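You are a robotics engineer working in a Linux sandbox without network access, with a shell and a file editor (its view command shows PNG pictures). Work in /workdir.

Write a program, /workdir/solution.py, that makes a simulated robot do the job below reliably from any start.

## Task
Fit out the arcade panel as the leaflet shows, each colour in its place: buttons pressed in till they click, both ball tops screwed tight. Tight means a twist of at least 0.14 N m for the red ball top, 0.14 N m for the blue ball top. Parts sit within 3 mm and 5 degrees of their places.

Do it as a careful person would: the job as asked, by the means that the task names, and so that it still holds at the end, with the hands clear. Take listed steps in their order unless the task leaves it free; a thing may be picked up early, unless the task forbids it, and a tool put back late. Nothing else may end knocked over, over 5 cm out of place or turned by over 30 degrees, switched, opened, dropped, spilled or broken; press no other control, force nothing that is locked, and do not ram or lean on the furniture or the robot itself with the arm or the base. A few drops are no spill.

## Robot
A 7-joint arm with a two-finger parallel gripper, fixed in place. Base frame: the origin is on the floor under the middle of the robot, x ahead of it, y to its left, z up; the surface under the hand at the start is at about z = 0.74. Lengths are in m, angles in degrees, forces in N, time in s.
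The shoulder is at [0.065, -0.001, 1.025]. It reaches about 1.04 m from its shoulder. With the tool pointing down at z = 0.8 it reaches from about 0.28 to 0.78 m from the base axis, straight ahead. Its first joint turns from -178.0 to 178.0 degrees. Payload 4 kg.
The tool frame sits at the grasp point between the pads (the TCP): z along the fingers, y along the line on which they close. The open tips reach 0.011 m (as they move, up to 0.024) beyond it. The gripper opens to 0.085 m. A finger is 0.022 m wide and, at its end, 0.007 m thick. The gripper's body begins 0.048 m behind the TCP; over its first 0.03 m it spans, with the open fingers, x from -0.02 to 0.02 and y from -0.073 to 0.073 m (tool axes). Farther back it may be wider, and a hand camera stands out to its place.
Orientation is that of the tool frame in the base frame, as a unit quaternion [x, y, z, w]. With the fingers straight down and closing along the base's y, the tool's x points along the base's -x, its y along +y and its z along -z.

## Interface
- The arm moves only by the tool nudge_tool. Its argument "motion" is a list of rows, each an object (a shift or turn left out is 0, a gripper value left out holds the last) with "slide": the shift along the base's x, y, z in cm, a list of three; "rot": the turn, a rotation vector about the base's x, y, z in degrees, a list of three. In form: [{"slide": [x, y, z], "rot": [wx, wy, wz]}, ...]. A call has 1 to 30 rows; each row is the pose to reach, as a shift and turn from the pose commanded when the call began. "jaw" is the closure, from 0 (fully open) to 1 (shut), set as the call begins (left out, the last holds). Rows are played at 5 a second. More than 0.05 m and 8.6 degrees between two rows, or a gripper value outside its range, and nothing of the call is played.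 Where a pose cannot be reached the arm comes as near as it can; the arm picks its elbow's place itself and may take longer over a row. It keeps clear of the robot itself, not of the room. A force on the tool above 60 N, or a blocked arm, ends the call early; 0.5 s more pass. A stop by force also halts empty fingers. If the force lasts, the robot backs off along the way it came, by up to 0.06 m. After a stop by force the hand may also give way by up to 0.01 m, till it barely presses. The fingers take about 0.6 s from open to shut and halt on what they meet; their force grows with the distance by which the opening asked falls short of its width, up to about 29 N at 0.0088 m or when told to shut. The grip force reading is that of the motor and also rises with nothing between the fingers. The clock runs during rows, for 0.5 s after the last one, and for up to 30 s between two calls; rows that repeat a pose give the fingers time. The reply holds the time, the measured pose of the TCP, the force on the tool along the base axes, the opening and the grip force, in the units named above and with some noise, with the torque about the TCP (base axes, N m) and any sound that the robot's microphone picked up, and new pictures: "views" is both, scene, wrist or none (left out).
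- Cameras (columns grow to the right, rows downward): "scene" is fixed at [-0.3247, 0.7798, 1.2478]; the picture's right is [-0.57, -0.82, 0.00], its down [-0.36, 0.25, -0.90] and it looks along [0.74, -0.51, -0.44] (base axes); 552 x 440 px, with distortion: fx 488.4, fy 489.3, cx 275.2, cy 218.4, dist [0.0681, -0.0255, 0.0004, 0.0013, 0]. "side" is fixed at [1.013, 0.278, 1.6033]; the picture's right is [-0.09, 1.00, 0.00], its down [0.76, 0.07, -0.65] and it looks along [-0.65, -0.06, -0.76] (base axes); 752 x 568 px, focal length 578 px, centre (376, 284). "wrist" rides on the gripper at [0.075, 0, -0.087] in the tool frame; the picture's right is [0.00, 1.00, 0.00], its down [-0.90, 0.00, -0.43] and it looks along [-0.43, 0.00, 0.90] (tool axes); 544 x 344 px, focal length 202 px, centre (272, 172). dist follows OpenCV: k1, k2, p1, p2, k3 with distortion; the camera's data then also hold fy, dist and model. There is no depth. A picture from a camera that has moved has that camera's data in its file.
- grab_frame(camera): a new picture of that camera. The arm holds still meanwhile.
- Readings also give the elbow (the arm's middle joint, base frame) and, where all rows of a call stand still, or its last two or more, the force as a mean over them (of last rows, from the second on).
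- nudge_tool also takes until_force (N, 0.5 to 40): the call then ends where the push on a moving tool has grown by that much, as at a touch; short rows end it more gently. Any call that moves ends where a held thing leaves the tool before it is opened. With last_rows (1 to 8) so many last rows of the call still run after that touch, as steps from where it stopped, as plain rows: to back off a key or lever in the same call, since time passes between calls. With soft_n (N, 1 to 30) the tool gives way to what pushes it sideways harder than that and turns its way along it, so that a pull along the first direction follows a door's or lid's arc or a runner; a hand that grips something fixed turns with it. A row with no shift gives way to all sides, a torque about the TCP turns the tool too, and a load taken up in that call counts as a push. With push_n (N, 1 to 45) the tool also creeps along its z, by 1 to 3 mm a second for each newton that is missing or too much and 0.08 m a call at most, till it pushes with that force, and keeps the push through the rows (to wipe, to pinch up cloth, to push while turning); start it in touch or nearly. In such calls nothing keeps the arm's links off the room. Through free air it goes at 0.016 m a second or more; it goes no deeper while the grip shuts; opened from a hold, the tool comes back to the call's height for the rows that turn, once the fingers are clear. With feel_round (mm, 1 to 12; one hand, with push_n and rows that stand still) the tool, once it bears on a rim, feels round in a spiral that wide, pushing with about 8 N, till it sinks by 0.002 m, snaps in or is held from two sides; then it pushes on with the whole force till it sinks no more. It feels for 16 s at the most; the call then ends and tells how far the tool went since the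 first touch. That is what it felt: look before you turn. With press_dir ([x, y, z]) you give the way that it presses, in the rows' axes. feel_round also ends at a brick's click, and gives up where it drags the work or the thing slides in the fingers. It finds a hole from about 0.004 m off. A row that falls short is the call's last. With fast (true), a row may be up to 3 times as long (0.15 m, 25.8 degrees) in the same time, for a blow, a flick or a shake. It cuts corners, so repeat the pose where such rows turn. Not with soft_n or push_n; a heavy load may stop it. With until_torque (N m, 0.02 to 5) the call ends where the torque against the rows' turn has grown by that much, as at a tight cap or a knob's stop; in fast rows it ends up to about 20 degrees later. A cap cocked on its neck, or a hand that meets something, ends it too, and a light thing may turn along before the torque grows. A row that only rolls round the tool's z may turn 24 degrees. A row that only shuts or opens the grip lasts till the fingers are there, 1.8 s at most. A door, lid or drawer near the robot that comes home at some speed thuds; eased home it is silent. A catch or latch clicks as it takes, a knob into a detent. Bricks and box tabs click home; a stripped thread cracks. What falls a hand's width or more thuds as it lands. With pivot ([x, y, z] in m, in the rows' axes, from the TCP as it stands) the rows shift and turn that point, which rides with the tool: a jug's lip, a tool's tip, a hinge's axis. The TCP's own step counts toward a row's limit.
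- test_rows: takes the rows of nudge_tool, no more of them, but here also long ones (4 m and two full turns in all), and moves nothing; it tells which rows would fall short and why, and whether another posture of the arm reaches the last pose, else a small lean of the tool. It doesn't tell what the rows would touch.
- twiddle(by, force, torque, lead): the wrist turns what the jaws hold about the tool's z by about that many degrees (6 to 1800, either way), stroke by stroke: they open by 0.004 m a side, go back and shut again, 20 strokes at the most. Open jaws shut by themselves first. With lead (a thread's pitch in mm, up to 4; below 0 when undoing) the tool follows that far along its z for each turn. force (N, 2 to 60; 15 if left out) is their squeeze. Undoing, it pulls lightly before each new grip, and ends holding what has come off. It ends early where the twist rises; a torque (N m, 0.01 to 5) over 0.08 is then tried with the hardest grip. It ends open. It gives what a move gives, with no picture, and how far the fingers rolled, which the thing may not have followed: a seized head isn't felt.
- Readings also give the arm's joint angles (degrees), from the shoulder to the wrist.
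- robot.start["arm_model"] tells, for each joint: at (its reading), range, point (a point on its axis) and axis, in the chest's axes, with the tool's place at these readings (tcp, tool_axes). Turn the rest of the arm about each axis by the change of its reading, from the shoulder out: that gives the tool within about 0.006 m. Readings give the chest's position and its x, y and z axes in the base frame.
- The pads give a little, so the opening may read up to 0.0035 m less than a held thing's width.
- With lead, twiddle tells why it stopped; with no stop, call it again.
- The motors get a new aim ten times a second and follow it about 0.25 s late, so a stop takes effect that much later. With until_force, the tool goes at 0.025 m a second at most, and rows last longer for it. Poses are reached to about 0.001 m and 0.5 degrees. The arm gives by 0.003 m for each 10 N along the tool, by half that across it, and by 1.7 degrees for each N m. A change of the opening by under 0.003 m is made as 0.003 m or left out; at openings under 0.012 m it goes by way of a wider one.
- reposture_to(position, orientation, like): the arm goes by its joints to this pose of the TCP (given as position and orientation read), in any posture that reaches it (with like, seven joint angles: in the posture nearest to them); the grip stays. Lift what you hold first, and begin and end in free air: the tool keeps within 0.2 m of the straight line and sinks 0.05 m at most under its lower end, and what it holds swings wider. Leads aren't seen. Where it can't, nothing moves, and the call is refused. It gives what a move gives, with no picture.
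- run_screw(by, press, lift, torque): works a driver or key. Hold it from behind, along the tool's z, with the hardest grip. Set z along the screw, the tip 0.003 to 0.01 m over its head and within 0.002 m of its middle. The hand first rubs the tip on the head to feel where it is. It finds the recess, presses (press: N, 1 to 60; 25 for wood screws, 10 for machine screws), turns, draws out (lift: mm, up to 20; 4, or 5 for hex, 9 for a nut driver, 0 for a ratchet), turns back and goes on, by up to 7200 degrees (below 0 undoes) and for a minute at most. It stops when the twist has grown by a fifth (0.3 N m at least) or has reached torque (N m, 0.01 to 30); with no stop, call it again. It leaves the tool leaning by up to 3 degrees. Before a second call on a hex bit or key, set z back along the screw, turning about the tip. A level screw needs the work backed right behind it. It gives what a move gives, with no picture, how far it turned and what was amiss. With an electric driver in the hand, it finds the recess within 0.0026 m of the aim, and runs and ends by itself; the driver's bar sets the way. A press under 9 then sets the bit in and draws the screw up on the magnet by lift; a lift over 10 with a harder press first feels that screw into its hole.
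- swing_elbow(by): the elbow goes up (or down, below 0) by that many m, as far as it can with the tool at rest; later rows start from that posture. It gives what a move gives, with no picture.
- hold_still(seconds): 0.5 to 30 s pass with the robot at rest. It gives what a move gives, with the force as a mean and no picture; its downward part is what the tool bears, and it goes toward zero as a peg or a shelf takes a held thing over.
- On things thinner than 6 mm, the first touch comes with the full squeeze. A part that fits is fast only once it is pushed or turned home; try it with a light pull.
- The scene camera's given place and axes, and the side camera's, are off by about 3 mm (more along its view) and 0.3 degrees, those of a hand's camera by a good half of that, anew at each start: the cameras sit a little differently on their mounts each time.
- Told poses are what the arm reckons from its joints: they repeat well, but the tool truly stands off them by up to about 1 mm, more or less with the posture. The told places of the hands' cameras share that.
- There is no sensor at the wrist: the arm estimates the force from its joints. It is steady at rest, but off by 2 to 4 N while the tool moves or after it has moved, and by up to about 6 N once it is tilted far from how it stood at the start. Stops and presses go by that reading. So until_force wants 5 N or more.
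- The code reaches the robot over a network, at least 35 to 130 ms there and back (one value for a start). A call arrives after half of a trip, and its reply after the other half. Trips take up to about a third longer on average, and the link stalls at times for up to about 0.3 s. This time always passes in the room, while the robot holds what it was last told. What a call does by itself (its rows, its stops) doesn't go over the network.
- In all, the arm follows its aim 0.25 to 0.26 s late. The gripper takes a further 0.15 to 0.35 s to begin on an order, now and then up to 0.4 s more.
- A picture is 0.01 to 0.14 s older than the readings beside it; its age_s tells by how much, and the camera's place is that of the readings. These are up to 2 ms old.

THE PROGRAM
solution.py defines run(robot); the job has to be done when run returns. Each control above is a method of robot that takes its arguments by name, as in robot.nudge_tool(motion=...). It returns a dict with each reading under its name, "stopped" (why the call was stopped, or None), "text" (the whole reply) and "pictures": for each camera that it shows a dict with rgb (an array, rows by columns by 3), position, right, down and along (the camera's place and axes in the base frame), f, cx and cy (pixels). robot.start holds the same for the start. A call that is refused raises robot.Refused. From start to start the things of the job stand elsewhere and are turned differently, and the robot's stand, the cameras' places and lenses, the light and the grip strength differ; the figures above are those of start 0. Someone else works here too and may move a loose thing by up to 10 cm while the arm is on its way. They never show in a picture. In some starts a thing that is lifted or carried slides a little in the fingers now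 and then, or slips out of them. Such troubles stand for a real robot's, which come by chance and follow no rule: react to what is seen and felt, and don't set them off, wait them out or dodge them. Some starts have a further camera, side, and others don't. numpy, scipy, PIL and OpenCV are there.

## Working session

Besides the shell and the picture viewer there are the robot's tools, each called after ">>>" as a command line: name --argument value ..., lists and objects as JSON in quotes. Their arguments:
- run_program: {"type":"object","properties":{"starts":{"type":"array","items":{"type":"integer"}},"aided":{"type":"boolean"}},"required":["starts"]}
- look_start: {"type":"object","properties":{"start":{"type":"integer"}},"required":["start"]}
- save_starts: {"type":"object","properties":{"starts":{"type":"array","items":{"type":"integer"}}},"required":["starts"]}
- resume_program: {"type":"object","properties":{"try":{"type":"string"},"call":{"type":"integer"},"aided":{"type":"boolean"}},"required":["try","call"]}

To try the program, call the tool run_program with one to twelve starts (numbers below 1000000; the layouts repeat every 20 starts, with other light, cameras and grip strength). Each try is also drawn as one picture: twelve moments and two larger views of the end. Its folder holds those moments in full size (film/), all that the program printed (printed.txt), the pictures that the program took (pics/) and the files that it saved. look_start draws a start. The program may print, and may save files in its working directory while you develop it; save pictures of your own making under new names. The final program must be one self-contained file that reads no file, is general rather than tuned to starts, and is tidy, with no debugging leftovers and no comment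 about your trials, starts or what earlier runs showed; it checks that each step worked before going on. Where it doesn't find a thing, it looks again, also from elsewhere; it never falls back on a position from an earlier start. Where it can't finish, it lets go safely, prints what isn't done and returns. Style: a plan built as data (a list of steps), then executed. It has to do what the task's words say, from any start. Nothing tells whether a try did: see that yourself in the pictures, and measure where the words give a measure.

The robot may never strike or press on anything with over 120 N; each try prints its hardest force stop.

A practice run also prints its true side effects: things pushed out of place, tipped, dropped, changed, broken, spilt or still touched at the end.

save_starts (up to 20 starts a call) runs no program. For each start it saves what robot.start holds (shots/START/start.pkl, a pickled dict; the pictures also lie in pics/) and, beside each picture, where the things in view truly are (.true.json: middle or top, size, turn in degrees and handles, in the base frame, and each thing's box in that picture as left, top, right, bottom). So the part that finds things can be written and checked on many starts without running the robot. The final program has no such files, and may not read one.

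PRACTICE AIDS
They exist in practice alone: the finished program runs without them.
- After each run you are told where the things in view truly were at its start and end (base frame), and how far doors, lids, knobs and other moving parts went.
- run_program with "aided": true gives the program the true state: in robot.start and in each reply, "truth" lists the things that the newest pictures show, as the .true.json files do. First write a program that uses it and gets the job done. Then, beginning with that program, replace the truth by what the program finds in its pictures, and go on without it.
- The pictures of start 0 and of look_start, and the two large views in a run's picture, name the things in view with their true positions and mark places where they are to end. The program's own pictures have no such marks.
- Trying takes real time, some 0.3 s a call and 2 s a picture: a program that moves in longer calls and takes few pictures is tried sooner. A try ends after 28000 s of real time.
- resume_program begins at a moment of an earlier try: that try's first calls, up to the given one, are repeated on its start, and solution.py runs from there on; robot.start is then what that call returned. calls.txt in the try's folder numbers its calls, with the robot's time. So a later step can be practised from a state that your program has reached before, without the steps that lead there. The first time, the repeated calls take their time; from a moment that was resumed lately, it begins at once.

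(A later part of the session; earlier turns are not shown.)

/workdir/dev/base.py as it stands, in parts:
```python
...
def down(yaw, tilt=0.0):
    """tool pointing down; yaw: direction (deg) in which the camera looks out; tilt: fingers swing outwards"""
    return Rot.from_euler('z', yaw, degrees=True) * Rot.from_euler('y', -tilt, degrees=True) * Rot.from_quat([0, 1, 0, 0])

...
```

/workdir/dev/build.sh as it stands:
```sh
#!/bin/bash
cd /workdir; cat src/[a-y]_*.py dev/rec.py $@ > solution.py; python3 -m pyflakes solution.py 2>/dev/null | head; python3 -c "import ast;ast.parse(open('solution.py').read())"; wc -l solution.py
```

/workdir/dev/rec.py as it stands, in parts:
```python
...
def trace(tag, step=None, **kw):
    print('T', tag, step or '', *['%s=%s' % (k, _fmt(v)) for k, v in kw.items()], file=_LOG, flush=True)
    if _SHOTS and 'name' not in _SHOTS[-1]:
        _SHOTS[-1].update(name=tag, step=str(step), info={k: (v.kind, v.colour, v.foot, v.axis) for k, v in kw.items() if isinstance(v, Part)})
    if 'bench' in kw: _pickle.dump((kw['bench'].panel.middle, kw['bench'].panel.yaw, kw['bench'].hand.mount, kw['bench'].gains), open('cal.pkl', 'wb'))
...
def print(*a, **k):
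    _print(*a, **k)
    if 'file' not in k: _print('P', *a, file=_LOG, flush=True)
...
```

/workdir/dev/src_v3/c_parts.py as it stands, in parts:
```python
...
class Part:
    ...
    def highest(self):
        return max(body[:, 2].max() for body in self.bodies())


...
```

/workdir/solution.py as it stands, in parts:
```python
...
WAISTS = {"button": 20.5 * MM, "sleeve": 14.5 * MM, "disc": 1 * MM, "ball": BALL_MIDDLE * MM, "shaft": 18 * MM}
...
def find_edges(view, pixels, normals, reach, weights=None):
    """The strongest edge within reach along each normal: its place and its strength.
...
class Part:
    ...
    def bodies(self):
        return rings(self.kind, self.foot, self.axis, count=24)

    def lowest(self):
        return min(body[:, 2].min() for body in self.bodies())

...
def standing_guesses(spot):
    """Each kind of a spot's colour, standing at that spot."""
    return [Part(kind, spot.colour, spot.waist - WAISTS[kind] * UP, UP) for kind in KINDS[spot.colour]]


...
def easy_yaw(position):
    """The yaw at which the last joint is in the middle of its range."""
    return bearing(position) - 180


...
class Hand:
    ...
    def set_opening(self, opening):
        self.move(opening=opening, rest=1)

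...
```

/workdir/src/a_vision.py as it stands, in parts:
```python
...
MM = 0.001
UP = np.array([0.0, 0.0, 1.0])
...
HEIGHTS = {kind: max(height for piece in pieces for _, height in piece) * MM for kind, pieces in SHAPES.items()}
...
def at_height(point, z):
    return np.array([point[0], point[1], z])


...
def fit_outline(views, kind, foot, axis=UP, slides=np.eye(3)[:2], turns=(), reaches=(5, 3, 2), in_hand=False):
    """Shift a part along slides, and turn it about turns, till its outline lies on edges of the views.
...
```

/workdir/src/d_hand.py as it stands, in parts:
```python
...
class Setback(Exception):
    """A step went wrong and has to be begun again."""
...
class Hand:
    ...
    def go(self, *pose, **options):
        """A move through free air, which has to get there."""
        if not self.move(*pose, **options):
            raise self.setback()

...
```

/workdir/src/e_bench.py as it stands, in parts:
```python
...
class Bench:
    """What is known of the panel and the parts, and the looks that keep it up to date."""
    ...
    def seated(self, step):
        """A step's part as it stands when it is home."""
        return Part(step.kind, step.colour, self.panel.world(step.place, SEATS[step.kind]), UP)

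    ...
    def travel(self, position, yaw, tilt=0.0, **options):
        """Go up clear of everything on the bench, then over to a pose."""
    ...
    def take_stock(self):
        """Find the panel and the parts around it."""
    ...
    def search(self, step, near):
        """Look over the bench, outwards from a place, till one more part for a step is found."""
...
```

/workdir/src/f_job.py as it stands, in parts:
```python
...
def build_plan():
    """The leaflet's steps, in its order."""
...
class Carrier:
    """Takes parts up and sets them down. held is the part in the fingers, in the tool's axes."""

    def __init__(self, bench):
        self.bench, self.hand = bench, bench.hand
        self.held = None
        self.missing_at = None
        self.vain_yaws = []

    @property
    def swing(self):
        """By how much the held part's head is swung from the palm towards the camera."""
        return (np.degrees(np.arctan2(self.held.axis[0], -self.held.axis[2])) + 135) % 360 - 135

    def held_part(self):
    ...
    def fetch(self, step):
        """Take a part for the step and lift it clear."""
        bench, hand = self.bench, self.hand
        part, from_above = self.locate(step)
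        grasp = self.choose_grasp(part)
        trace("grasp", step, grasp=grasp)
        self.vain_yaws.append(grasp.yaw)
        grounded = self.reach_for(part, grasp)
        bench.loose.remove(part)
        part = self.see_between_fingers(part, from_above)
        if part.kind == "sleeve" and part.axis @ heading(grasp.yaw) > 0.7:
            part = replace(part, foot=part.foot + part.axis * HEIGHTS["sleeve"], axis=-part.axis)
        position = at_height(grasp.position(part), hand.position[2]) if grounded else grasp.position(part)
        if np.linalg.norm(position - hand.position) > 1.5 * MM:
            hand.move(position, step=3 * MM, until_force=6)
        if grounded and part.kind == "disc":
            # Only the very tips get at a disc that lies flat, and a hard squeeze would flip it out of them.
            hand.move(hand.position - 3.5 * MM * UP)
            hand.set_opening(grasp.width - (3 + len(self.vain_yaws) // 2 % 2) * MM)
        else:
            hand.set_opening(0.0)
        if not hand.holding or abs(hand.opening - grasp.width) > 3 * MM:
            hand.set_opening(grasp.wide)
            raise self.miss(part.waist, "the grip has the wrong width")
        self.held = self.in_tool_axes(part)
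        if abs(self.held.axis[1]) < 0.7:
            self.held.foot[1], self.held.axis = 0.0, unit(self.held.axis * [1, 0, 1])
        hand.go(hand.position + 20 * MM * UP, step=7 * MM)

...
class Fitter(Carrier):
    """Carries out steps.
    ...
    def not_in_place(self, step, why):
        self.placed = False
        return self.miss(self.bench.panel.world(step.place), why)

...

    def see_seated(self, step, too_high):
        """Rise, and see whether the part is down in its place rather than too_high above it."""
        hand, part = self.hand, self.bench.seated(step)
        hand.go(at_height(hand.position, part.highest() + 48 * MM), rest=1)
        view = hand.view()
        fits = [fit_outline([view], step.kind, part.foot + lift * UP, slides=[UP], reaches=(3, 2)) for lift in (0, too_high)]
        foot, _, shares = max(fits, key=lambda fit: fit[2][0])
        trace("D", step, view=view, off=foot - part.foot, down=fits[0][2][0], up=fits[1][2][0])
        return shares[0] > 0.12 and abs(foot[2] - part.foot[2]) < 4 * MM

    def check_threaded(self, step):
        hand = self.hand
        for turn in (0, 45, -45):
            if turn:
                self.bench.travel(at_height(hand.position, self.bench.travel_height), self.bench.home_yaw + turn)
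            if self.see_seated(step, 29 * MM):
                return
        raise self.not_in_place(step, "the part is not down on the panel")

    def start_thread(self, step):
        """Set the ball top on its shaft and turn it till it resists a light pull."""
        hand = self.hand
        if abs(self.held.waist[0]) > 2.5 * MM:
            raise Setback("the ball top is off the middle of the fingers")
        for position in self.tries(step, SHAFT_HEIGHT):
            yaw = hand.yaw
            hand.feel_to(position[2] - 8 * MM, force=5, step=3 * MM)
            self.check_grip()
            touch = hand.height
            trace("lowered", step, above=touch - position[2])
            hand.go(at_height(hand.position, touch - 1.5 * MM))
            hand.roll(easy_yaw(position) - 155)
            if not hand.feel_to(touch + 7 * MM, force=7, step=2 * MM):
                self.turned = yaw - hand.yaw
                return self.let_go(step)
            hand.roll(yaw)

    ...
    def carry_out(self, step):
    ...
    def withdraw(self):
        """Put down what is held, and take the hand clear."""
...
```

View /workdir/pics/ends.png

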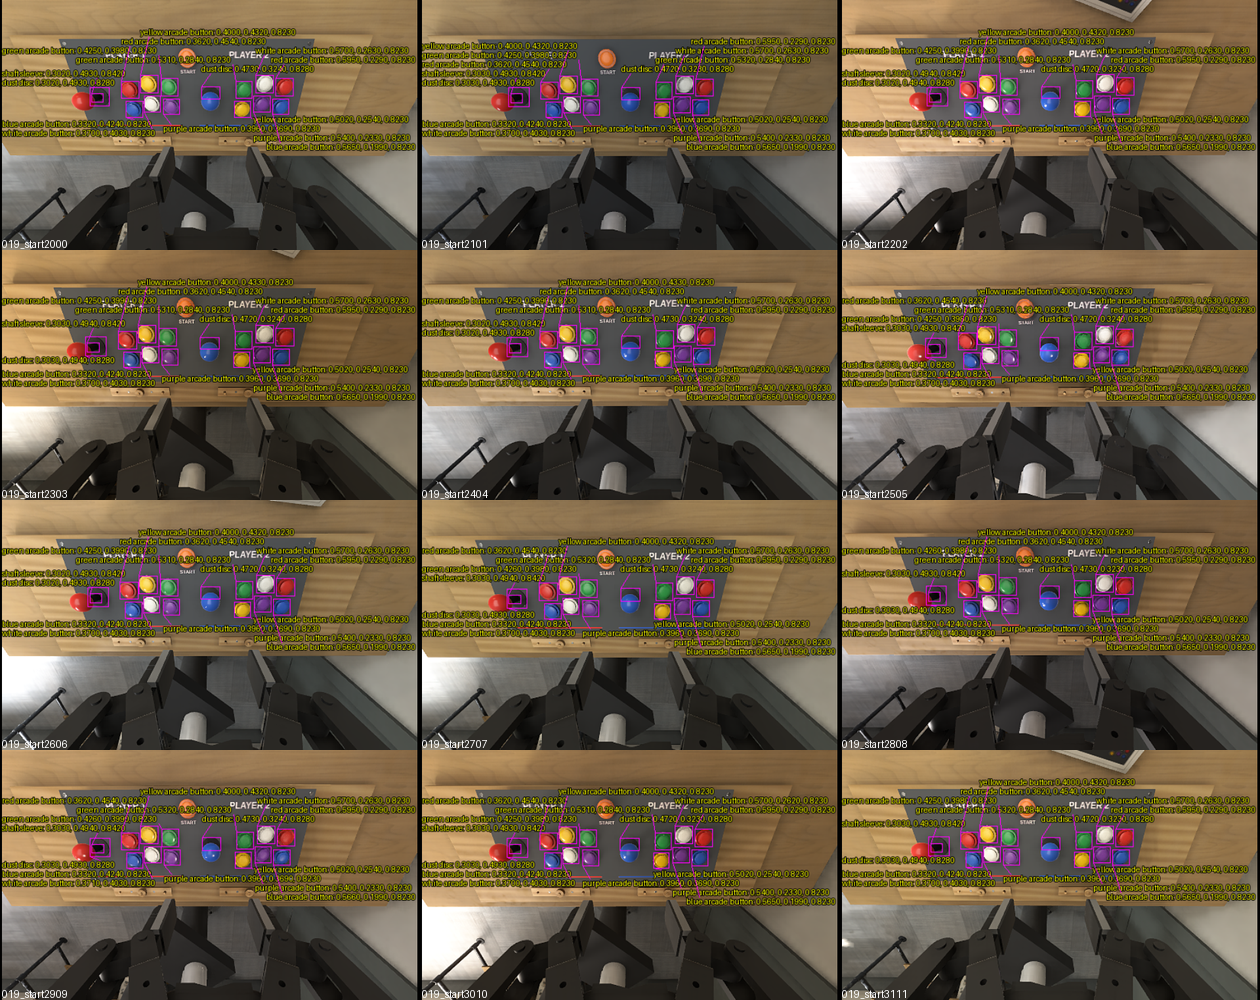

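```bash
cd /workdir; cat > dev/stats.py <<'EOF'
import sys,glob,re,collections
import numpy as np
np.set_printoptions(suppress=True,precision=2,linewidth=220)
D=collections.defaultdict(list)
for r in sorted(glob.glob(f'runs/{sys.argv[1]}_*')):
    kind=None;n=r.split('start')[1]
    for l in open(r+'/log.txt'):
        m=re.match(r'T grasp (\w+) (\w+) .*tilt=(-?[\d.]+), shift=(-?[\d.]+), width=([\d.]+), wide=([\d.]+)',l)
        if m: kind=m[2]; D['grasp',kind,'tilt%s slack%.0f shift%.0f'%(m[3],(float(m[6])-float(m[5]))*1000,abs(float(m[4]))*1000)].append((0,n))
        m=re.match(r'T (lowered|felt|pressed) \w+ (\w+) .*above=(-?[\d.]+)',l)
        if m: D[m[1],m[2]].append((float(m[3])*1000,n))
        m=re.match(r'T A  part=<\w+ (\w+) .*share=(-?[\d.]+) colours=(.*)',l)
        if m: D['A',m[1],'nocolour' if 'set()' in m[3] else 'colour'].append((float(m[2]),n))
        m=re.match(r'T B  part=<\w+ (\w+) .*? m(-?[\d.]+)',l)
        if m: D['B',m[1]].append((float(m[2]),n))
        m=re.match(r'T C  view=\S+ held=<\w+ (\w+) \[(.*?)\].*fit=<\w+ \w+ \[(.*?)\] ax\[(.*?)\] m(-?[\d.]+)',l)
        if m:
            a,b,ax=(np.array(m[k].split(),float) for k in (2,3,4))
            D['Cmatch',m[1]].append((float(m[5]),n)); D['Cdz',m[1]].append(((b-a)[2],n)); D['Cdx',m[1]].append(((b-a)[0],n)); D['Cax',m[1]].append((ax[0],n))
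        m=re.match(r'T D \w+ (\w+) .*off=\[(.*?)\] down=(-?[\d.]+) up=(-?[\d.]+)',l)
        if m: D['Ddown',m[1]].append((float(m[3]),n)); D['Dmargin',m[1]].append((float(m[3])-float(m[4]),n)); D['Doff',m[1]].append((float(m[2].split()[2]),n))
        m=re.match(r'T follow .*shift=\[(.*?)\] share=([\d.]+)',l)
        if m: D['followshare',].append((float(m[2]),n)); D['followshift',].append((np.hypot(*np.array(m[1].split(),float)[:2]),n))
        if l.startswith('T study'): D['study',].append((float(re.search(r'part=<.*? m(-?[\d.]+)',l)[1]),n))
        if ' repos ' in l: D['repos',].append((0,n))
for k in sorted(D):
    v=sorted(D[k]); x=np.array([a for a,_ in v])
    print(' '.join(k),len(v),*([] if not x.any() else ['min %.2f(%s) %.2f | %.2f | %.2f max %.2f(%s)'%(v[0][0],v[0][1],*np.percentile(x,[10,50,90]),v[-1][0],v[-1][1])]))
EOF
python3 dev/stats.py 019; grep -h "heard" runs/019*/log.txt | grep -o "'heard': '[^']*'" | sort | uniq -c
```

```text
A ball colour 48 min 0.35(2303) 0.45 | 0.66 | 0.78 max 0.84(2606)
A button colour 316 min 0.39(2101) 0.50 | 0.67 | 0.85 max 0.97(2909)
A button nocolour 4 min 0.01(2909) 0.03 | 0.07 | 0.10 max 0.10(2707)
A disc colour 48 min 0.21(2404) 0.62 | 0.79 | 0.90 max 0.96(2909)
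A sleeve colour 48 min 0.69(2404) 0.78 | 0.84 | 0.90 max 0.94(3111)
B ball 24 min 0.55(2202) 0.60 | 0.74 | 0.83 max 0.85(2808)
B button 156 min 0.46(2303) 0.54 | 0.64 | 0.75 max 0.80(2909)
B disc 24 min 0.49(2404) 0.61 | 0.72 | 0.80 max 0.88(2202)
B sleeve 24 min 0.63(2303) 0.65 | 0.73 | 0.85 max 0.92(2202)
Cax ball 24 min 0.00(2000) 0.00 | 0.00 | 0.00 max 1.00(2000)
Cax button 168 min -2.00(2202) -1.00 | 0.00 | 0.00 max 3.00(2303)
Cax disc 24 min -1.00(3111) 0.00 | 1.00 | 2.00 max 4.00(2707)
Cax sleeve 24 min -2.00(2707) -0.70 | 1.00 | 2.00 max 8.00(2505)
Cdx ball 24 min -0.90(2000) -0.51 | -0.10 | 0.54 max 2.00(2202)
Cdx button 168 min -1.10(2808) -0.50 | 0.10 | 0.60 max 1.20(3010)
Cdx disc 24 min -2.20(2707) -1.44 | -0.45 | 0.24 max 1.70(2404)
Cdx sleeve 24 min -1.90(2505) -0.64 | -0.20 | 0.20 max 0.50(2909)
Cdz ball 24 min -2.20(2202) -0.92 | -0.15 | 0.54 max 0.70(2808)
Cdz button 168 min -2.00(2505) -0.90 | -0.10 | 0.90 max 2.20(2909)
Cdz disc 24 min -6.40(3111) -0.30 | 0.35 | 1.35 max 1.90(2707)
Cdz sleeve 24 min -1.00(2505) -0.47 | -0.05 | 1.06 max 2.60(2505)
Cmatch ball 24 min 0.34(2202) 0.61 | 0.78 | 0.88 max 0.96(2000)
Cmatch button 168 min 0.32(2404) 0.61 | 0.72 | 0.83 max 0.87(3111)
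Cmatch disc 24 min 0.62(3111) 0.71 | 0.78 | 0.86 max 0.88(2303)
Cmatch sleeve 24 min 0.63(2404) 0.68 | 0.80 | 0.94 max 0.99(2505)
Ddown ball 24 min 0.37(3010) 0.43 | 0.73 | 0.89 max 0.94(2505)
Ddown disc 24 min 0.36(3010) 0.41 | 0.58 | 0.69 max 0.79(2101)
Ddown sleeve 24 min 0.40(2707) 0.41 | 0.58 | 0.73 max 0.78(3111)
Dmargin ball 24 min -0.07(3111) 0.03 | 0.21 | 0.46 max 0.58(2707)
Dmargin disc 24 min 0.31(2808) 0.36 | 0.53 | 0.63 max 0.77(2101)
Dmargin sleeve 24 min 0.34(2707) 0.36 | 0.50 | 0.59 max 0.70(2101)
Doff ball 24 min -0.30(2404) 0.36 | 0.90 | 1.20 max 1.70(2808)
Doff disc 24 min -1.90(2505) -1.42 | -0.20 | 1.17 max 2.50(2000)
Doff sleeve 24 min -1.60(2505) -1.47 | -0.35 | 0.34 max 1.10(2101)
felt disc 3 min -29.20(2606) -29.14 | -28.90 | -27.86 max -27.60(2000)
felt sleeve 14 min -37.60(2505) -36.67 | -36.05 | -35.39 max -34.40(2808)
followshare 240 min 0.74(2303) 0.82 | 0.87 | 0.93 max 1.00(2909)
followshift 240 min 0.00(2101) 0.10 | 0.22 | 0.50 max 1.14(2808)
grasp ball tilt0 slack17 shift0 24
grasp button tilt0 slack16 shift0 160
grasp disc tilt0 slack10 shift0 24
grasp sleeve tilt0 slack20 shift0 24
lowered ball 24 min -0.60(2404) -0.27 | 0.35 | 0.80 max 1.90(2000)
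lowered button 175 min -9.60(2303) -8.20 | -7.20 | -3.20 max -1.70(2303)
lowered disc 24 min -28.70(2404) -28.05 | -26.85 | -12.56 max -6.90(2000)
lowered sleeve 24 min -35.60(2707) -34.97 | -8.10 | -7.20 max -6.10(2808)
pressed button 156 min -0.30(2101) -0.20 | 0.00 | 0.20 max 0.30(2909)
repos 18
study 12 min 0.49(3010) 0.50 | 0.56 | 0.62 max 0.66(2909)
    156 'heard': 'snap'
```

```bash
cd /workdir; for r in runs/019*; do grep "T lowered" $r/log.txt | grep button | awk -v r=${r##*start} '{split($NF,a,"="); if (a[2]>-0.0036) printf "%s %s %s%s%s%s %.1f; ", r,$3,$7,$8,$9,$10,a[2]*1000}'; done; echo; grep -B12 -A22 -m1 "T lowered.*above=-0.0017" runs/019_start2303/log.txt | cut -c1-230
```

```text
2000 purple 2front2above=-0.0022 -2.2; 2000 orange above=-0.0026 -2.6; 2000 orange above=-0.0024 -2.4; 2303 orange above=-0.0017 -1.7; 2505 white 2back2above=-0.0032 -3.2; 2707 blue 1front1above=-0.0025 -2.5; 2707 blue 1front1above=-0.0025 -2.5; 2707 white 2back2above=-0.0028 -2.8; 2707 white 2back2above=-0.0023 -2.3; 2707 purple 2front2above=-0.0026 -2.6; 2808 green 2back1above=-0.0029 -2.9; 2909 purple 2front2above=-0.0029 -2.9; 2909 purple 2front2above=-0.0025 -2.5; 3010 red 1back1above=-0.0032 -3.2; 3010 red 1back1above=-0.0032 -3.2; 3010 white 2back2above=-0.0029 -2.9; 3010 white 2back2above=-0.0020 -2.0; 3111 blue 2front3above=-0.0023 -2.3; 3111 blue 2front3above=-0.0019 -1.9; 
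c281 nudge t403.8 [-301.4  143.3   36.7] y-180 o49.6 F [0.6, -0.1, 1.8] Tz -0.11 j3 -0 {'until_force': 6}  
c282 picture #62
T B  part=<orange button [-301.3  142.3    1. ] ax[  0   0 100] m0.46 sure> rivals=[]
c283 nudge t405.7 [-301.3  143.3   36.8] y-180 o34.0 F [0.6, -0.1, 1.9] Tz -0.09 j3 -0 {'jaw': 1.0}  
c284 nudge t406.9 [-301.9  143.4   56.5] y-180 o34.0 F [0.4, -1.0, -0.3] Tz -0.16 j3 -0   
c285 nudge t408.9 [-301.2  143.3  160.8] y-180 o34.0 F [1.0, -1.6, -0.9] Tz 0.03 j3 -0   
c286 nudge t411.1 [ -0.3 221.  160.6] y-135 o34.0 F [-0.9, -1.2, 0.0] Tz -0.08 j3 -11   
c287 picture #63
T C  view=#63 held=<orange button [-0.8  0.  35.8] ax[   0    0 -100] m0.70 sure> fit=<orange button [ 0.3 -0.9 35.4] ax[   0    0 -100] m0.73 sure>
T follow  shift=[-0.1 -0.1  0. ] share=0.8571
c288 nudge t412.7 [  0.1 221.  115.2] y-135 o34.0 F [-0.9, -1.9, 0.6] Tz -0.02 j3 -10   
c289 nudge t414.8 [ -0.4 220.9 105.4] y-135 o34.0 F [-2.1, -2.2, 1.9] Tz -0.16 j3 -10 {'until_force': 12} stopped in row 7: the force on the tool changed by as much as was asked; the commanded pose now lies on the ro {'stopped in 
T lowered orange button at start above=-0.0017
c290 nudge t416.3 [ -0.3 221.  116. ] y-135 o34.0 F [-0.6, -0.7, -0.6] Tz -0.11 j3 -10   
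c291 nudge t417.4 [ -0.6 220.9 161.4] y-135 o34.0 F [-0.2, -0.3, -0.4] Tz -0.08 j3 -11   
c292 nudge t418.4 [ -0.8 221.2 161.5] y-135 o34.0 F [-0.6, -0.9, -0.4] Tz -0.06 j3 -11   
c293 picture #64
T C  view=#64 held=<orange button [-0.8 -0.9 36.8] ax[   0    0 -100] m0.70 sure> fit=<orange button [-0.1 -0.5 35. ] ax[   3    0 -100] m0.78 sure>
T follow  shift=[0.2 0.  0. ] share=0.8605
c294 nudge t419.9 [ -0.9 221.1 116.3] y-135 o34.0 F [0.4, 0.7, -0.9] Tz -0.07 j3 -10   
c295 nudge t421.6 [ -0.4 220.3  97.5] y-135 o34.0 F [-0.8, -1.5, 2.5] Tz 0.04 j3 -10 {'until_force': 12}  
T lowered orange button at start above=-0.0096
c296 nudge t422.8 [ -0.7 221.2  98.3] y-135 o39.3 F [0.8, -0.5, 1.7] Tz 0.05 j3 -10 {'jaw': 0.5411764705882354}  
c297 nudge t423.6 [ -0.5 221.5 130.3] y-135 o39.3 F [0.3, -2.3, -0.2] Tz -0.09 j3 -10   
c298 nudge t425.0 [ -1.3 220.2 128.6] y-135 o0.0 F [1.4, -1.5, 0.1] Tz -0.13 j3 -10 {'jaw': 1.0}  
c299 nudge t426.3 [ -1.6 219.6 109.6] y-135 o0.0 F [0.6, -0.8, 0.3] Tz -0.15 j3 -10 {'until_force': 10}  
c300 nudge t428.3 [ -1.7 220.8 104.3] y-135 o0.0 F [-2.2, -5.6, 20.8] Tz -0.05 j3 -10 {'until_force': 22}  {'heard': 'snap'}
T pressed orange button at start above=0.0000 sounds=[snap]
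c301 nudge t431.3 [ -0.8 220.1 161.7] y-135 o0.0 F [0.9, -0.4, -0.5] Tz -0.1 j3 -11   
c302 nudge t433.4 [-89.9 -39.7 161.8] y-135 o34.8 F [0.2, -1.3, 1.4] Tz -0.06 j3 -15 {'jaw': 0.5952941176470589}  
c303 picture #65
T A  part=<black sleeve [-89.6   0.3   5.9] ax[  0   0 100] m0.78 sure> moved=[0.1 0.4 0. ] share=0.8293 colours={'black'}
T grasp black sleeve at player 1 stick grasp=Grasp(yaw=np.float64(-134.95004710747162), tilt=0, shift=0.0, width=0.0144, wide=0.0344, drawback=np.float64(0.0))
c304 nudge t436.4 [-89.7   1.6 161.2] y-135 o34.8 F [-0.3, -2.2, 0.6] Tz -0.08 j3 -14 {'jaw': 0.5952941176470589}  
c305 nudge t437.6 [-90.3   1.1  76.8] y-135 o34.8 F [0.9, -1.7, 0.3] Tz -0.11 j3 -12   
```

```bash
cd /workdir; grep -A40 "T grasp black disc" runs/019_start3111/log.txt | grep -E "^T (B|C|lowered|felt|D)|jaw': 1.0|until_force" | cut -c1-200; echo; grep -A30 "T grasp black sleeve" runs/019_start2505/log.txt | grep -E "^T (B|C|lowered|felt|D)" | cut -c1-200; echo;  grep -A30 "T grasp .* ball" runs/019_start2202/log.txt | grep -E "^T (B|C|lowered|felt|D)" | cut -c1-200; grep -h "T study" runs/019*/log.txt | cut -c1-150
```

```text
c349 nudge t519.6 [-155.    -0.3   31.2] y-90 o50.4 F [0.0, -0.4, 0.8] Tz 0.02 j3 -20 {'until_force': 6}  
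T B  part=<black disc [-154.6   -0.5   16.3] ax[  0   0 100] m0.76 sure> rivals=[<black sleeve [-156.7    1.5    6.3] ax[  0   0 100] m0.38 >]
c351 nudge t521.7 [-154.9   -0.4   31.2] y-90 o38.4 F [0.0, -0.4, 1.0] Tz 0.02 j3 -20 {'jaw': 1.0}  
T C  view=#78 held=<black disc [-0.4  0.  14.9] ax[   0    0 -100] m0.84 sure> fit=<black disc [-1.6  0.1  8.5] ax[   2    0 -100] m0.62 sure>
c357 nudge t531.1 [-194.8  145.7   93.7] y-135 o38.4 F [-0.8, 0.9, 2.0] Tz -0.04 j3 -13 {'until_force': 7}  
T lowered black disc at player 1 stick above=-0.0190
T D black disc at player 1 stick view=#79 off=[ 0.  0. -1.] down=0.6579 up=0.0318
c367 nudge t544.9 [155.1  -0.6  31. ] y-135 o50.4 F [-0.9, 0.8, 2.4] Tz 0.05 j3 -8 {'until_force': 6}  
T B  part=<black disc [155.   -0.9  15.9] ax[  0   0 100] m0.73 sure> rivals=[<black sleeve [155.1   1.6   5.4] ax[  0   0 100] m0.38 >]
c369 nudge t547.0 [155.1  -0.8  31.1] y-135 o39.6 F [-1.4, -1.2, 3.2] Tz 0.03 j3 -8 {'jaw': 1.0}  
T C  view=#83 held=<black disc [ 0.   0.  15.2] ax[  -1    0 -100] m0.77 sure> fit=<black disc [-0.6  0.5 15.4] ax[  -1    0 -100] m0.82 sure>
c375 nudge t556.8 [ 45.3 144.6  93.5] y-135 o39.6 F [0.2, 0.4, 0.1] Tz 0.1 j3 -11 {'until_force': 7}  
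T lowered black disc at player 2 stick above=-0.0267
T D black disc at player 2 stick view=#84 off=[0.  0.  0.5] down=0.6432 up=0.0496
c385 nudge t571.1 [-220.6   -1.1   36.8] y-135 o52.8 F [0.3, -0.1, 1.8] Tz 0.26 j3 -12 {'until_force': 6}  
T B  part=<red ball [-220.8   -0.6    6.2] ax[  0   0 100] m0.75 sure> rivals=[<red button [-221.2    0.4    7.3] ax[  0   0 100] m0.59 >]
c387 nudge t573.2 [-221.    -0.6   36.9] y-135 o34.8 F [0.7, -1.8, 1.0] Tz 0.22 j3 -12 {'jaw': 1.0}  
T C  view=#88 held=<red ball [ 0.   0.  30.7] ax[   0    0 -100] m0.71 sure> fit=<red ball [-0.7  0.1 30.7] ax[   0    0 -100] m0.82 sure>

T B  part=<black sleeve [-89.1  -1.3   5.8] ax[  0   0 100] m0.73 sure> rivals=[<black disc [-89.7   0.2  19.2] ax[  0   0 100] m0.26 >]
T C  view=#68 held=<black sleeve [ 0.   0.  35.5] ax[   0    0 -100] m0.87 sure> fit=<black sleeve [ 0.4 -0.5 34.5] ax[   2    0 -100] m0.99 sure>
T lowered black sleeve at player 1 stick above=-0.0076
T felt black sleeve at player 1 stick above=-0.0359
T D black sleeve at player 1 stick view=#69 off=[ 0.   0.  -0.2] down=0.5821 up=0.0981
T B  part=<black sleeve [88.6 -1.5  5.5] ax[  0   0 100] m0.74 sure> rivals=[<black disc [89.1 -1.2 18. ] ax[  0   0 100] m0.27 >]
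T C  view=#73 held=<black sleeve [ 0.2  0.  36.6] ax[   0    0 -100] m0.88 sure> fit=<black sleeve [-1.7 -0.4 39.2] ax[   8    0 -100] m0.72 sure>
T lowered black sleeve at player 2 stick above=-0.0229
T felt black sleeve at player 2 stick above=-0.0376
T D black sleeve at player 2 stick view=#74 off=[ 0.   0.  -1.6] down=0.4562 up=0.0728

T B  part=<red ball [-222.3   -1.2    6.7] ax[  0   0 100] m0.55 sure> rivals=[<red button [-222.2   -0.6    4.1] ax[  0   0 100] m0.43 >]
T C  view=#94 held=<red ball [ 1.1  0.  29.1] ax[   0    0 -100] m0.58 sure> fit=<red ball [ 1.2 -0.5 29.5] ax[   0    0 -100] m0.78 sure>
T lowered red ball at player 1 stick above=0.0002
T B  part=<blue ball [219.8  -0.1   6.1] ax[  0   0 100] m0.72 sure> rivals=[<blue button [219.7   0.3   4.4] ax[  0   0 100] m0.45 >]
T C  view=#99 held=<blue ball [-0.6  0.  29.6] ax[   0    0 -100] m0.55 sure> fit=<blue ball [ 1.4 -0.6 27.4] ax[   0    0 -100] m0.34 sure>
T lowered blue ball at player 2 stick above=-0.0003
T study  rough=<green button [-367.4   48.    -2.6] ax[  0   0 100] m0.72 > part=<green button [-367.1   48.2    0.3] ax[  0   0 100] m0.56 > seen=3
T study  rough=<red button [-369.5   73.    -2.5] ax[  0   0 100] m0.45 > part=<red button [-370.1   72.6    0.7] ax[  0   0 100] m0.62 > seen=3
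T study  rough=<blue button [-49.2  -1.8  -2.5] ax[  0   0 100] m0.54 > part=<blue button [-47.7  -1.6   0.5] ax[  0   0 100] m0.56 > seen=3
T study  rough=<red button [297.5 142.    1.6] ax[  0   0 100] m0.49 > part=<red button [298.1 142.2   0.6] ax[  0   0 100] m0.53 > seen=3
T study  rough=<red button [298.9 142.8   2. ] ax[  0   0 100] m0.49 > part=<red button [299.3 142.6   0.9] ax[  0   0 100] m0.54 > seen=3
T study  rough=<red button [300.6 140.6  -0.4] ax[  0   0 100] m0.50 > part=<red button [299.9 140.9  -0.3] ax[  0   0 100] m0.56 > seen=3
T study  rough=<red button [-382.1   44.9   -2. ] ax[  0   0 100] m0.64 > part=<red button [-382.1   45.5    1.3] ax[  0   0 100] m0.59 > seen=3
T study  rough=<red button [300.9 142.4   1. ] ax[  0   0 100] m0.46 > part=<red button [301.  143.    0.2] ax[  0   0 100] m0.50 > seen=3
T study  rough=<red button [300.7 140.8   0.3] ax[  0   0 100] m0.55 > part=<red button [300.8 141.1   0.1] ax[  0   0 100] m0.59 > seen=3
T study  rough=<yellow button [355.  -12.8  -3. ] ax[  0   0 100] m0.85 > part=<yellow button [354.5 -11.9   0.4] ax[  0   0 100] m0.66 > seen=3
T study  rough=<red button [299.  141.    1.3] ax[  0   0 100] m0.50 > part=<red button [299.4 141.1   0.1] ax[  0   0 100] m0.49 > seen=3
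T study  rough=<red button [299.9 141.4   0.9] ax[  0   0 100] m0.58 > part=<red button [300.1 141.6  -0. ] ax[  0   0 100] m0.59 > seen=3
```

```bash
cd /workdir; python3 - <<'EOF'
def sub(f,a,b,n=1):
    s=open(f).read(); assert s.count(a)==n,(f,a,s.count(a)); open(f,'w').write(s.replace(a,b))
s=open('src/f_job.py').read()
i=s.index('    def see_seated('); j=s.index('    def start_thread(')
s=s[:i]+'''    def see_seated(self, step, too_high):
        """Rise, and see from up to three sides whether the part is down in its place rather than too_high above it."""
        bench, hand, part = self.bench, self.hand, self.bench.seated(step)
        for turn in (0, 45, -45):
            if turn:
                bench.travel(at_height(hand.position, bench.travel_height), bench.home_yaw + turn)
            hand.go(at_height(hand.position, part.highest() + 48 * MM), rest=1)
            view = hand.view()
            fits = [fit_outline([view], step.kind, part.foot + lift * UP, slides=[UP], reaches=(3, 2)) for lift in (0, too_high)]
            foot, _, shares = max(fits, key=lambda fit: fit[2][0])
            trace("D", step, view=view, off=foot - part.foot, down=fits[0][2][0], up=fits[1][2][0])
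            if shares[0] > 0.12 and abs(foot[2] - part.foot[2]) < 4 * MM:
                return True
        return False

    def check_threaded(self, step):
        if not self.see_seated(step, HEIGHTS["sleeve"]):
            raise self.not_in_place(step, "the part is not down on the panel")

'''+s[j:]
open('src/f_job.py','w').write(s)
EOF
cat > dev/x5.py <<'EOF'

# experiment: set each kind of part down once, and take it again
def _run(robot):
    bench = Bench(robot); fitter = Fitter(bench); hand = bench.hand
    bench.take_stock(); trace("stock", None, bench=bench)
    plan = build_plan()
    fetch = fitter.fetch
    try:
        for step in [plan[4], plan[13], plan[15], plan[17], plan[18]]:
            armed = [True]
            def once(step):
                fetch(step)
                if armed[0]:
                    armed[0] = False
                    raise Setback('on purpose')
            fitter.fetch = once
            try: fitter.carry_out(step)
            except Impasse as e: print('IMPASSE', e); fitter.withdraw(); fitter.missing_at = None
    finally:
        fitter.withdraw()
EOF
dev/build.sh dev/x5.py
```

```text
1610 solution.py
```

>>> run_program --starts '[52,53]' --aided true

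```text
start 52: the program ran to its end; ended at 692 s after 400 calls; force stops 0; side effects: none; picture: runs/020_start52/film.png
truly, at the start (base frame, m): shaft sleeve middle [0.275, 0.316, 0.778], turned 45.0 degrees; dust disc middle [0.228, 0.362, 0.774], turned 45.0 degrees; shaft sleeve middle [0.401, 0.19, 0.778], turned 45.0 degrees; dust disc middle [0.447, 0.143, 0.774], turned 45.0 degrees; red arcade button middle [0.65, 0.141, 0.771], turned 45.0 degrees; yellow arcade button middle [0.551, 0.042, 0.771], turned 45.0 degrees; green arcade button middle [0.601, -0.007, 0.771], turned 45.0 degrees; blue arcade button middle [0.338, 0.253, 0.771], turned 45.0 degrees; white arcade button middle [0.65, 0.042, 0.771], turned 45.0 degrees; purple arcade button middle [0.077, 0.516, 0.771], turned 45.0 degrees; green arcade button middle [0.176, 0.615, 0.771], turned 45.0 degrees; white arcade button middle [0.176, 0.516, 0.771], turned 45.0 degrees; red arcade button middle [0.127, 0.565, 0.771], turned 45.0 degrees; yellow arcade button middle [0.127, 0.466, 0.771], turned 45.0 degrees; purple arcade button middle [0.7, 0.092, 0.771], turned 45.0 degrees; blue arcade button middle [0.601, 0.092, 0.771], turned 45.0 degrees
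truly, at the end (base frame, m): shaft sleeve middle [0.302, 0.494, 0.842], turned 38.0 degrees; dust disc middle [0.302, 0.493, 0.828], turned 84.0 degrees; shaft sleeve middle [0.401, 0.19, 0.778], turned 45.0 degrees; dust disc middle [0.447, 0.143, 0.774], turned 45.0 degrees; red arcade button middle [0.65, 0.141, 0.771], turned 45.0 degrees; yellow arcade button middle [0.551, 0.042, 0.771], turned 45.0 degrees; green arcade button middle [0.601, -0.007, 0.771], turned 45.0 degrees; blue arcade button middle [0.338, 0.253, 0.771], turned 45.0 degrees; white arcade button middle [0.65, 0.042, 0.771], turned 45.0 degrees; purple arcade button middle [0.077, 0.516, 0.771], turned 45.0 degrees; green arcade button middle [0.176, 0.615, 0.771], turned 45.0 degrees; white arcade button middle [0.37, 0.403, 0.823], turned 79.0 degrees; red arcade button middle [0.127, 0.565, 0.771], turned 45.0 degrees; yellow arcade button middle [0.127, 0.466, 0.771], turned 45.0 degrees; purple arcade button middle [0.7, 0.092, 0.771], turned 45.0 degrees; blue arcade button middle [0.601, 0.092, 0.771], turned 45.0 degrees
white button at player 1 front 2: on purpose
black sleeve at player 1 stick: on purpose
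black disc at player 1 stick: on purpose
red ball at player 1 stick: on purpose
the ball top resists a twist of 0.34 N m
blue ball at player 2 stick: on purpose
the ball top resists a twist of 0.34 N m
wall 1079 cpu 51

start 53: the program ran to its end; ended at 700 s after 398 calls; force stops 0; side effects: none; picture: runs/020_start53/film.png
truly, at the start (base frame, m): shaft sleeve middle [0.275, 0.316, 0.778], turned 45.0 degrees; dust disc middle [0.228, 0.362, 0.774], turned 45.0 degrees; shaft sleeve middle [0.401, 0.19, 0.778], turned 45.0 degrees; dust disc middle [0.447, 0.143, 0.774], turned 45.0 degrees; red arcade button middle [0.65, 0.141, 0.771], turned 45.0 degrees; yellow arcade button middle [0.551, 0.042, 0.771], turned 45.0 degrees; green arcade button middle [0.601, -0.008, 0.771], turned 45.0 degrees; blue arcade button middle [0.338, 0.253, 0.771], turned 45.0 degrees; white arcade button middle [0.65, 0.042, 0.771], turned 45.0 degrees; purple arcade button middle [0.078, 0.516, 0.771], turned 45.0 degrees; green arcade button middle [0.177, 0.615, 0.771], turned 45.0 degrees; white arcade button middle [0.177, 0.516, 0.771], turned 45.0 degrees; red arcade button middle [0.127, 0.565, 0.771], turned 45.0 degrees; yellow arcade button middle [0.127, 0.466, 0.771], turned 45.0 degrees; purple arcade button middle [0.7, 0.091, 0.771], turned 45.0 degrees; blue arcade button middle [0.601, 0.091, 0.771], turned 45.0 degrees
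truly, at the end (base frame, m): shaft sleeve middle [0.303, 0.493, 0.842], turned 37.0 degrees; dust disc middle [0.303, 0.493, 0.828], turned 38.0 degrees; shaft sleeve middle [0.401, 0.19, 0.778], turned 45.0 degrees; dust disc middle [0.447, 0.143, 0.774], turned 45.0 degrees; red arcade button middle [0.65, 0.141, 0.771], turned 45.0 degrees; yellow arcade button middle [0.551, 0.042, 0.771], turned 45.0 degrees; green arcade button middle [0.601, -0.008, 0.771], turned 45.0 degrees; blue arcade button middle [0.338, 0.253, 0.771], turned 45.0 degrees; white arcade button middle [0.65, 0.042, 0.771], turned 45.0 degrees; purple arcade button middle [0.078, 0.516, 0.771], turned 45.0 degrees; green arcade button middle [0.177, 0.615, 0.771], turned 45.0 degrees; white arcade button middle [0.37, 0.403, 0.823], turned 79.0 degrees; red arcade button middle [0.127, 0.565, 0.771], turned 45.0 degrees; yellow arcade button middle [0.127, 0.466, 0.771], turned 45.0 degrees; purple arcade button middle [0.7, 0.091, 0.771], turned 45.0 degrees; blue arcade button middle [0.601, 0.091, 0.771], turned 45.0 degrees
white button at player 1 front 2: on purpose
black sleeve at player 1 stick: on purpose
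black disc at player 1 stick: on purpose
red ball at player 1 stick: on purpose
the ball top resists a twist of 0.43 N m
blue ball at player 2 stick: on purpose
the ball top resists a twist of 0.33 N m
wall 1094 cpu 51
```

```bash
cd /workdir; python3 - <<'EOF'
def sub(f,a,b,n=1):
    s=open(f).read(); assert s.count(a)==n,(f,a,s.count(a)); open(f,'w').write(s.replace(a,b))
sub('src/f_job.py',"hand.set_opening(grasp.width - (3 + len(self.vain_yaws) // 2 % 2) * MM)","hand.set_opening(grasp.width - (3 if len(self.vain_yaws) < 4 else 4) * MM)")
sub('src/f_job.py','''    """Takes parts up and sets them down. held is the part in the fingers, in the tool's axes."""
''','''    """Takes parts up and sets them down.

    held is the part in the fingers, in the tool's axes; missing_at is where a part was lost;
    tried_yaws are those with which the hand has gone for the present part.
    """
''')
s=open('src/f_job.py').read(); open('src/f_job.py','w').write(s.replace('vain_yaws','tried_yaws'))
EOF
cat > dev/final.sh <<'EOF'
#!/bin/bash
cd /workdir; cat src/[a-y]_*.py | grep -vE '^\s*trace\(' > solution.py
python3 -m pyflakes solution.py; python3 -c "import ast;ast.parse(open('solution.py').read())"; wc -l solution.py
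grep -nE "trace|open\(|pickle|_b\(" solution.py
EOF
chmod +x dev/final.sh; dev/final.sh; awk 'length>120 {print FILENAME":"NR": "length}' solution.py | wc -l; awk 'length>120 {print NR": "$0}' solution.py
python3 - <<'EOF'
import ast,re,collections
s=open('/workdir/solution.py').read(); t=ast.parse(s)
names=[n.name for n in ast.walk(t) if isinstance(n,(ast.FunctionDef,ast.ClassDef))]+[x.id for n in t.body if isinstance(n,ast.Assign) for tt in n.targets for x in ast.walk(tt) if isinstance(x,ast.Name)]
print('unused:',[n for n in names if len(re.findall(r'\b'+n+r'\b',s))<2])
EOF
```

```text
1533 solution.py
21
302:                 edges, strength = find_edges(view, pixels, normals, reach if weights is None else min(reach, 3), weights)
320:     return foot, axis, np.array([hits[source == index].mean() if index in source else -1 for index in range(len(views))])
415:             edges += [((left + share * (right - left), v), (0, sign), change, side) for v, sign in ((front, -1), (back, 1))]
417:             edges += [((u, front + share * (back - front)), (sign, 0), change, side) for u, sign in ((left, -1), (right, 1))]
534:         sums = [cv2.blur(np.float32(layer), (61, 61)) for layer in (surface * value.clip(0.6 * usual, 1.4 * usual), surface)]
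575:                 spots.append(Part(kind, colour, waist - WAISTS[kind] * UP, UP, sight=tuple(unit(waist - view.position))))
605:         return [replace(guess, foot=guess.foot + np.divide(sight, sight[2]) * (level - guess.lowest())) for guess in guesses]
666:     wrist = np.array([0.045 * heading(turn) - depth * UP for turn in range(0, 360, 15) for depth in (0.07, 0.11, 0.16, 0.22)])
751:                  "rot": (pointing(*pose[3:]) * self.commanded.inv()).as_rotvec(degrees=True).tolist()} for pose in poses]
791:         self.note(self.robot.nudge_tool(motion=[{"rot": self.commanded.apply(angle * UP).tolist()} for angle in angles]))
863:         return view.without([body for part in self.fixtures() for body in part.bodies() if body[:, 2].max() > self.panel.top + MM])
933:         panel, mount, share = fit_panel(views, self.panel.moved((0, 0, lift, 0)), (5, 5, 0, 1), (2, 2, 2, 0.3, 0.3, 0.3))
983:             best, *others = best_fits([self.beside_panel(other, spot) for other in views or [view]], standing_guesses(spot))
993:             for height, slant in ((self.level_under(point) + 0.075, 0.7), (self.travel_height, 0.6), (self.travel_height, 0.1)):
1056:                 view = self.look_at(at_height(place, self.panel.top), self.panel.top + 0.2, easy_yaw(place), opening=0.05)
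1112:     plan = [Step("button", colour, f"{row} {column + 1}") for row, colours in rows for column, colour in enumerate(colours)]
1145:         ways = [(end, tilt, width, drawback) for end in ends for tilt, drawback in ((15, 0), (0, 1))] + [(0, 0, width, 5)]
1241:         if shares[1] < 0.2 or np.linalg.norm(foot - part.foot) > 7 * MM or (rivals and rivals[0].match > shares.mean() + 0.05):
1421:             fits = [fit_outline([view], step.kind, part.foot + lift * UP, slides=[UP], reaches=(3, 2)) for lift in (0, too_high)]
1491:         place, finish = {"button": (self.insert_button, self.press_button), "sleeve": (self.thread_on, self.check_threaded),
1492:                          "disc": (self.thread_on, self.check_threaded), "ball": (self.start_thread, self.tighten)}[step.kind]
unused: ['__str__']
python3.13: No module named pyflakes
```

```bash
cd /workdir; cp solution.py dev/final_before_wrap.py; python3 - <<'EOF'
import glob
files={f:open(f).read() for f in sorted(glob.glob('src/*.py'))}
def sub(a,b):
    hit=[f for f,s in files.items() if a in s]; assert len(hit)==1 and files[hit[0]].count(a)==1,(a,hit)
    files[hit[0]]=files[hit[0]].replace(a,b)
sub("""find_edges(view, pixels, normals, reach if weights is None else min(reach, 3), weights)""",
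"""find_edges(view, pixels, normals,
                                             reach if weights is None else min(reach, 3), weights)""")
sub("""np.array([hits[source == index].mean() if index in source else -1 for index in range(len(views))])""",
"""np.array([hits[source == index].mean() if index in source else -1
                                 for index in range(len(views))])""")
sub("""(0, sign), change, side) for v, sign in""","""(0, sign), change, side)
                      for v, sign in""")
sub("""(sign, 0), change, side) for u, sign in""","""(sign, 0), change, side)
                      for u, sign in""")
sub("""(61, 61)) for layer in""","""(61, 61))
                for layer in""")
sub("""waist - WAISTS[kind] * UP, UP, sight=tuple""","""waist - WAISTS[kind] * UP, UP,
                                  sight=tuple""")
sub("""(level - guess.lowest())) for guess in guesses]""","""(level - guess.lowest()))
                for guess in guesses]""")
sub("""- depth * UP for turn in range(0, 360, 15)""","""- depth * UP
                      for turn in range(0, 360, 15)""")
sub(""".tolist()} for pose in poses]""",""".tolist()}
                for pose in poses]""")
sub(""".tolist()} for angle in angles]))""",""".tolist()}
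                                                for angle in angles]))""")
sub("""for body in part.bodies() if body[:, 2].max() > self.panel.top + MM])""","""for body in part.bodies()
                             if body[:, 2].max() > self.panel.top + MM])""")
sub("""(5, 5, 0, 1), (2, 2, 2, 0.3, 0.3, 0.3))""","""(5, 5, 0, 1),
                                        (2, 2, 2, 0.3, 0.3, 0.3))""")
sub("""for other in views or [view]], standing_guesses(spot))""","""for other in views or [view]],
                                      standing_guesses(spot))""")
sub("""(self.travel_height, 0.6), (self.travel_height, 0.1)):""","""(self.travel_height, 0.6),
                                  (self.travel_height, 0.1)):""")
sub("""self.panel.top + 0.2, easy_yaw(place), opening=0.05)""","""self.panel.top + 0.2, easy_yaw(place),
                                    opening=0.05)""")
sub("""{column + 1}") for row, colours in rows for column""","""{column + 1}")
            for row, colours in rows for column""")
sub("""for tilt, drawback in ((15, 0), (0, 1))] + [(0, 0, width, 5)]
""","""for tilt, drawback in ((15, 0), (0, 1))]
        ways += [(0, 0, width, 5)]
""")
sub("""        if shares[1] < 0.2 or np.linalg.norm(foot - part.foot) > 7 * MM or (rivals and rivals[0].match > shares.mean() + 0.05):
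""","""        mistaken = rivals and rivals[0].match > shares.mean() + 0.05
        if mistaken or shares[1] < 0.2 or np.linalg.norm(foot - part.foot) > 7 * MM:
""")
sub("""reaches=(3, 2)) for lift in (0, too_high)]""","""reaches=(3, 2))
                    for lift in (0, too_high)]""")
sub("""        place, finish = {"button": (self.insert_button, self.press_button), "sleeve": (self.thread_on, self.check_threaded),
                         "disc": (self.thread_on, self.check_threaded), "ball": (self.start_thread, self.tighten)}[step.kind]
""",'''        """Fetch the step's part, place it and finish it; after a setback, go on from what has been achieved."""
        place, finish = {"button": (self.insert_button, self.press_button),
                         "sleeve": (self.thread_on, self.check_threaded),
                         "disc": (self.thread_on, self.check_threaded),
                         "ball": (self.start_thread, self.tighten)}[step.kind]
''')
for f,s in files.items(): open(f,'w').write(s)
EOF
sed -i 's/python3 -m pyflakes solution.py; //' dev/final.sh; dev/final.sh; awk 'length>120' solution.py | wc -l
diff <(python3 -c "import ast;print(ast.unparse(ast.parse(open('dev/final_before_wrap.py').read())))") <(python3 -c "import ast;print(ast.unparse(ast.parse(open('solution.py').read())))") | cut -c1-170; cp solution.py dev/final_v1.py
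```

```text
1555 solution.py
0
1008c1008,1009
<         ways = [(end, tilt, width, drawback) for end in ends for tilt, drawback in ((15, 0), (0, 1))] + [(0, 0, width, 5)]
---
>         ways = [(end, tilt, width, drawback) for end in ends for tilt, drawback in ((15, 0), (0, 1))]
>         ways += [(0, 0, width, 5)]
1101c1102,1103
<         if shares[1] < 0.2 or np.linalg.norm(foot - part.foot) > 7 * MM or (rivals and rivals[0].match > shares.mean() + 0.05):
---
>         mistaken = rivals and rivals[0].match > shares.mean() + 0.05
>         if mistaken or shares[1] < 0.2 or np.linalg.norm(foot - part.foot) > 7 * MM:
1348a1351
>         """Fetch the step's part, place it and finish it; after a setback, go on from what has been achieved."""
```

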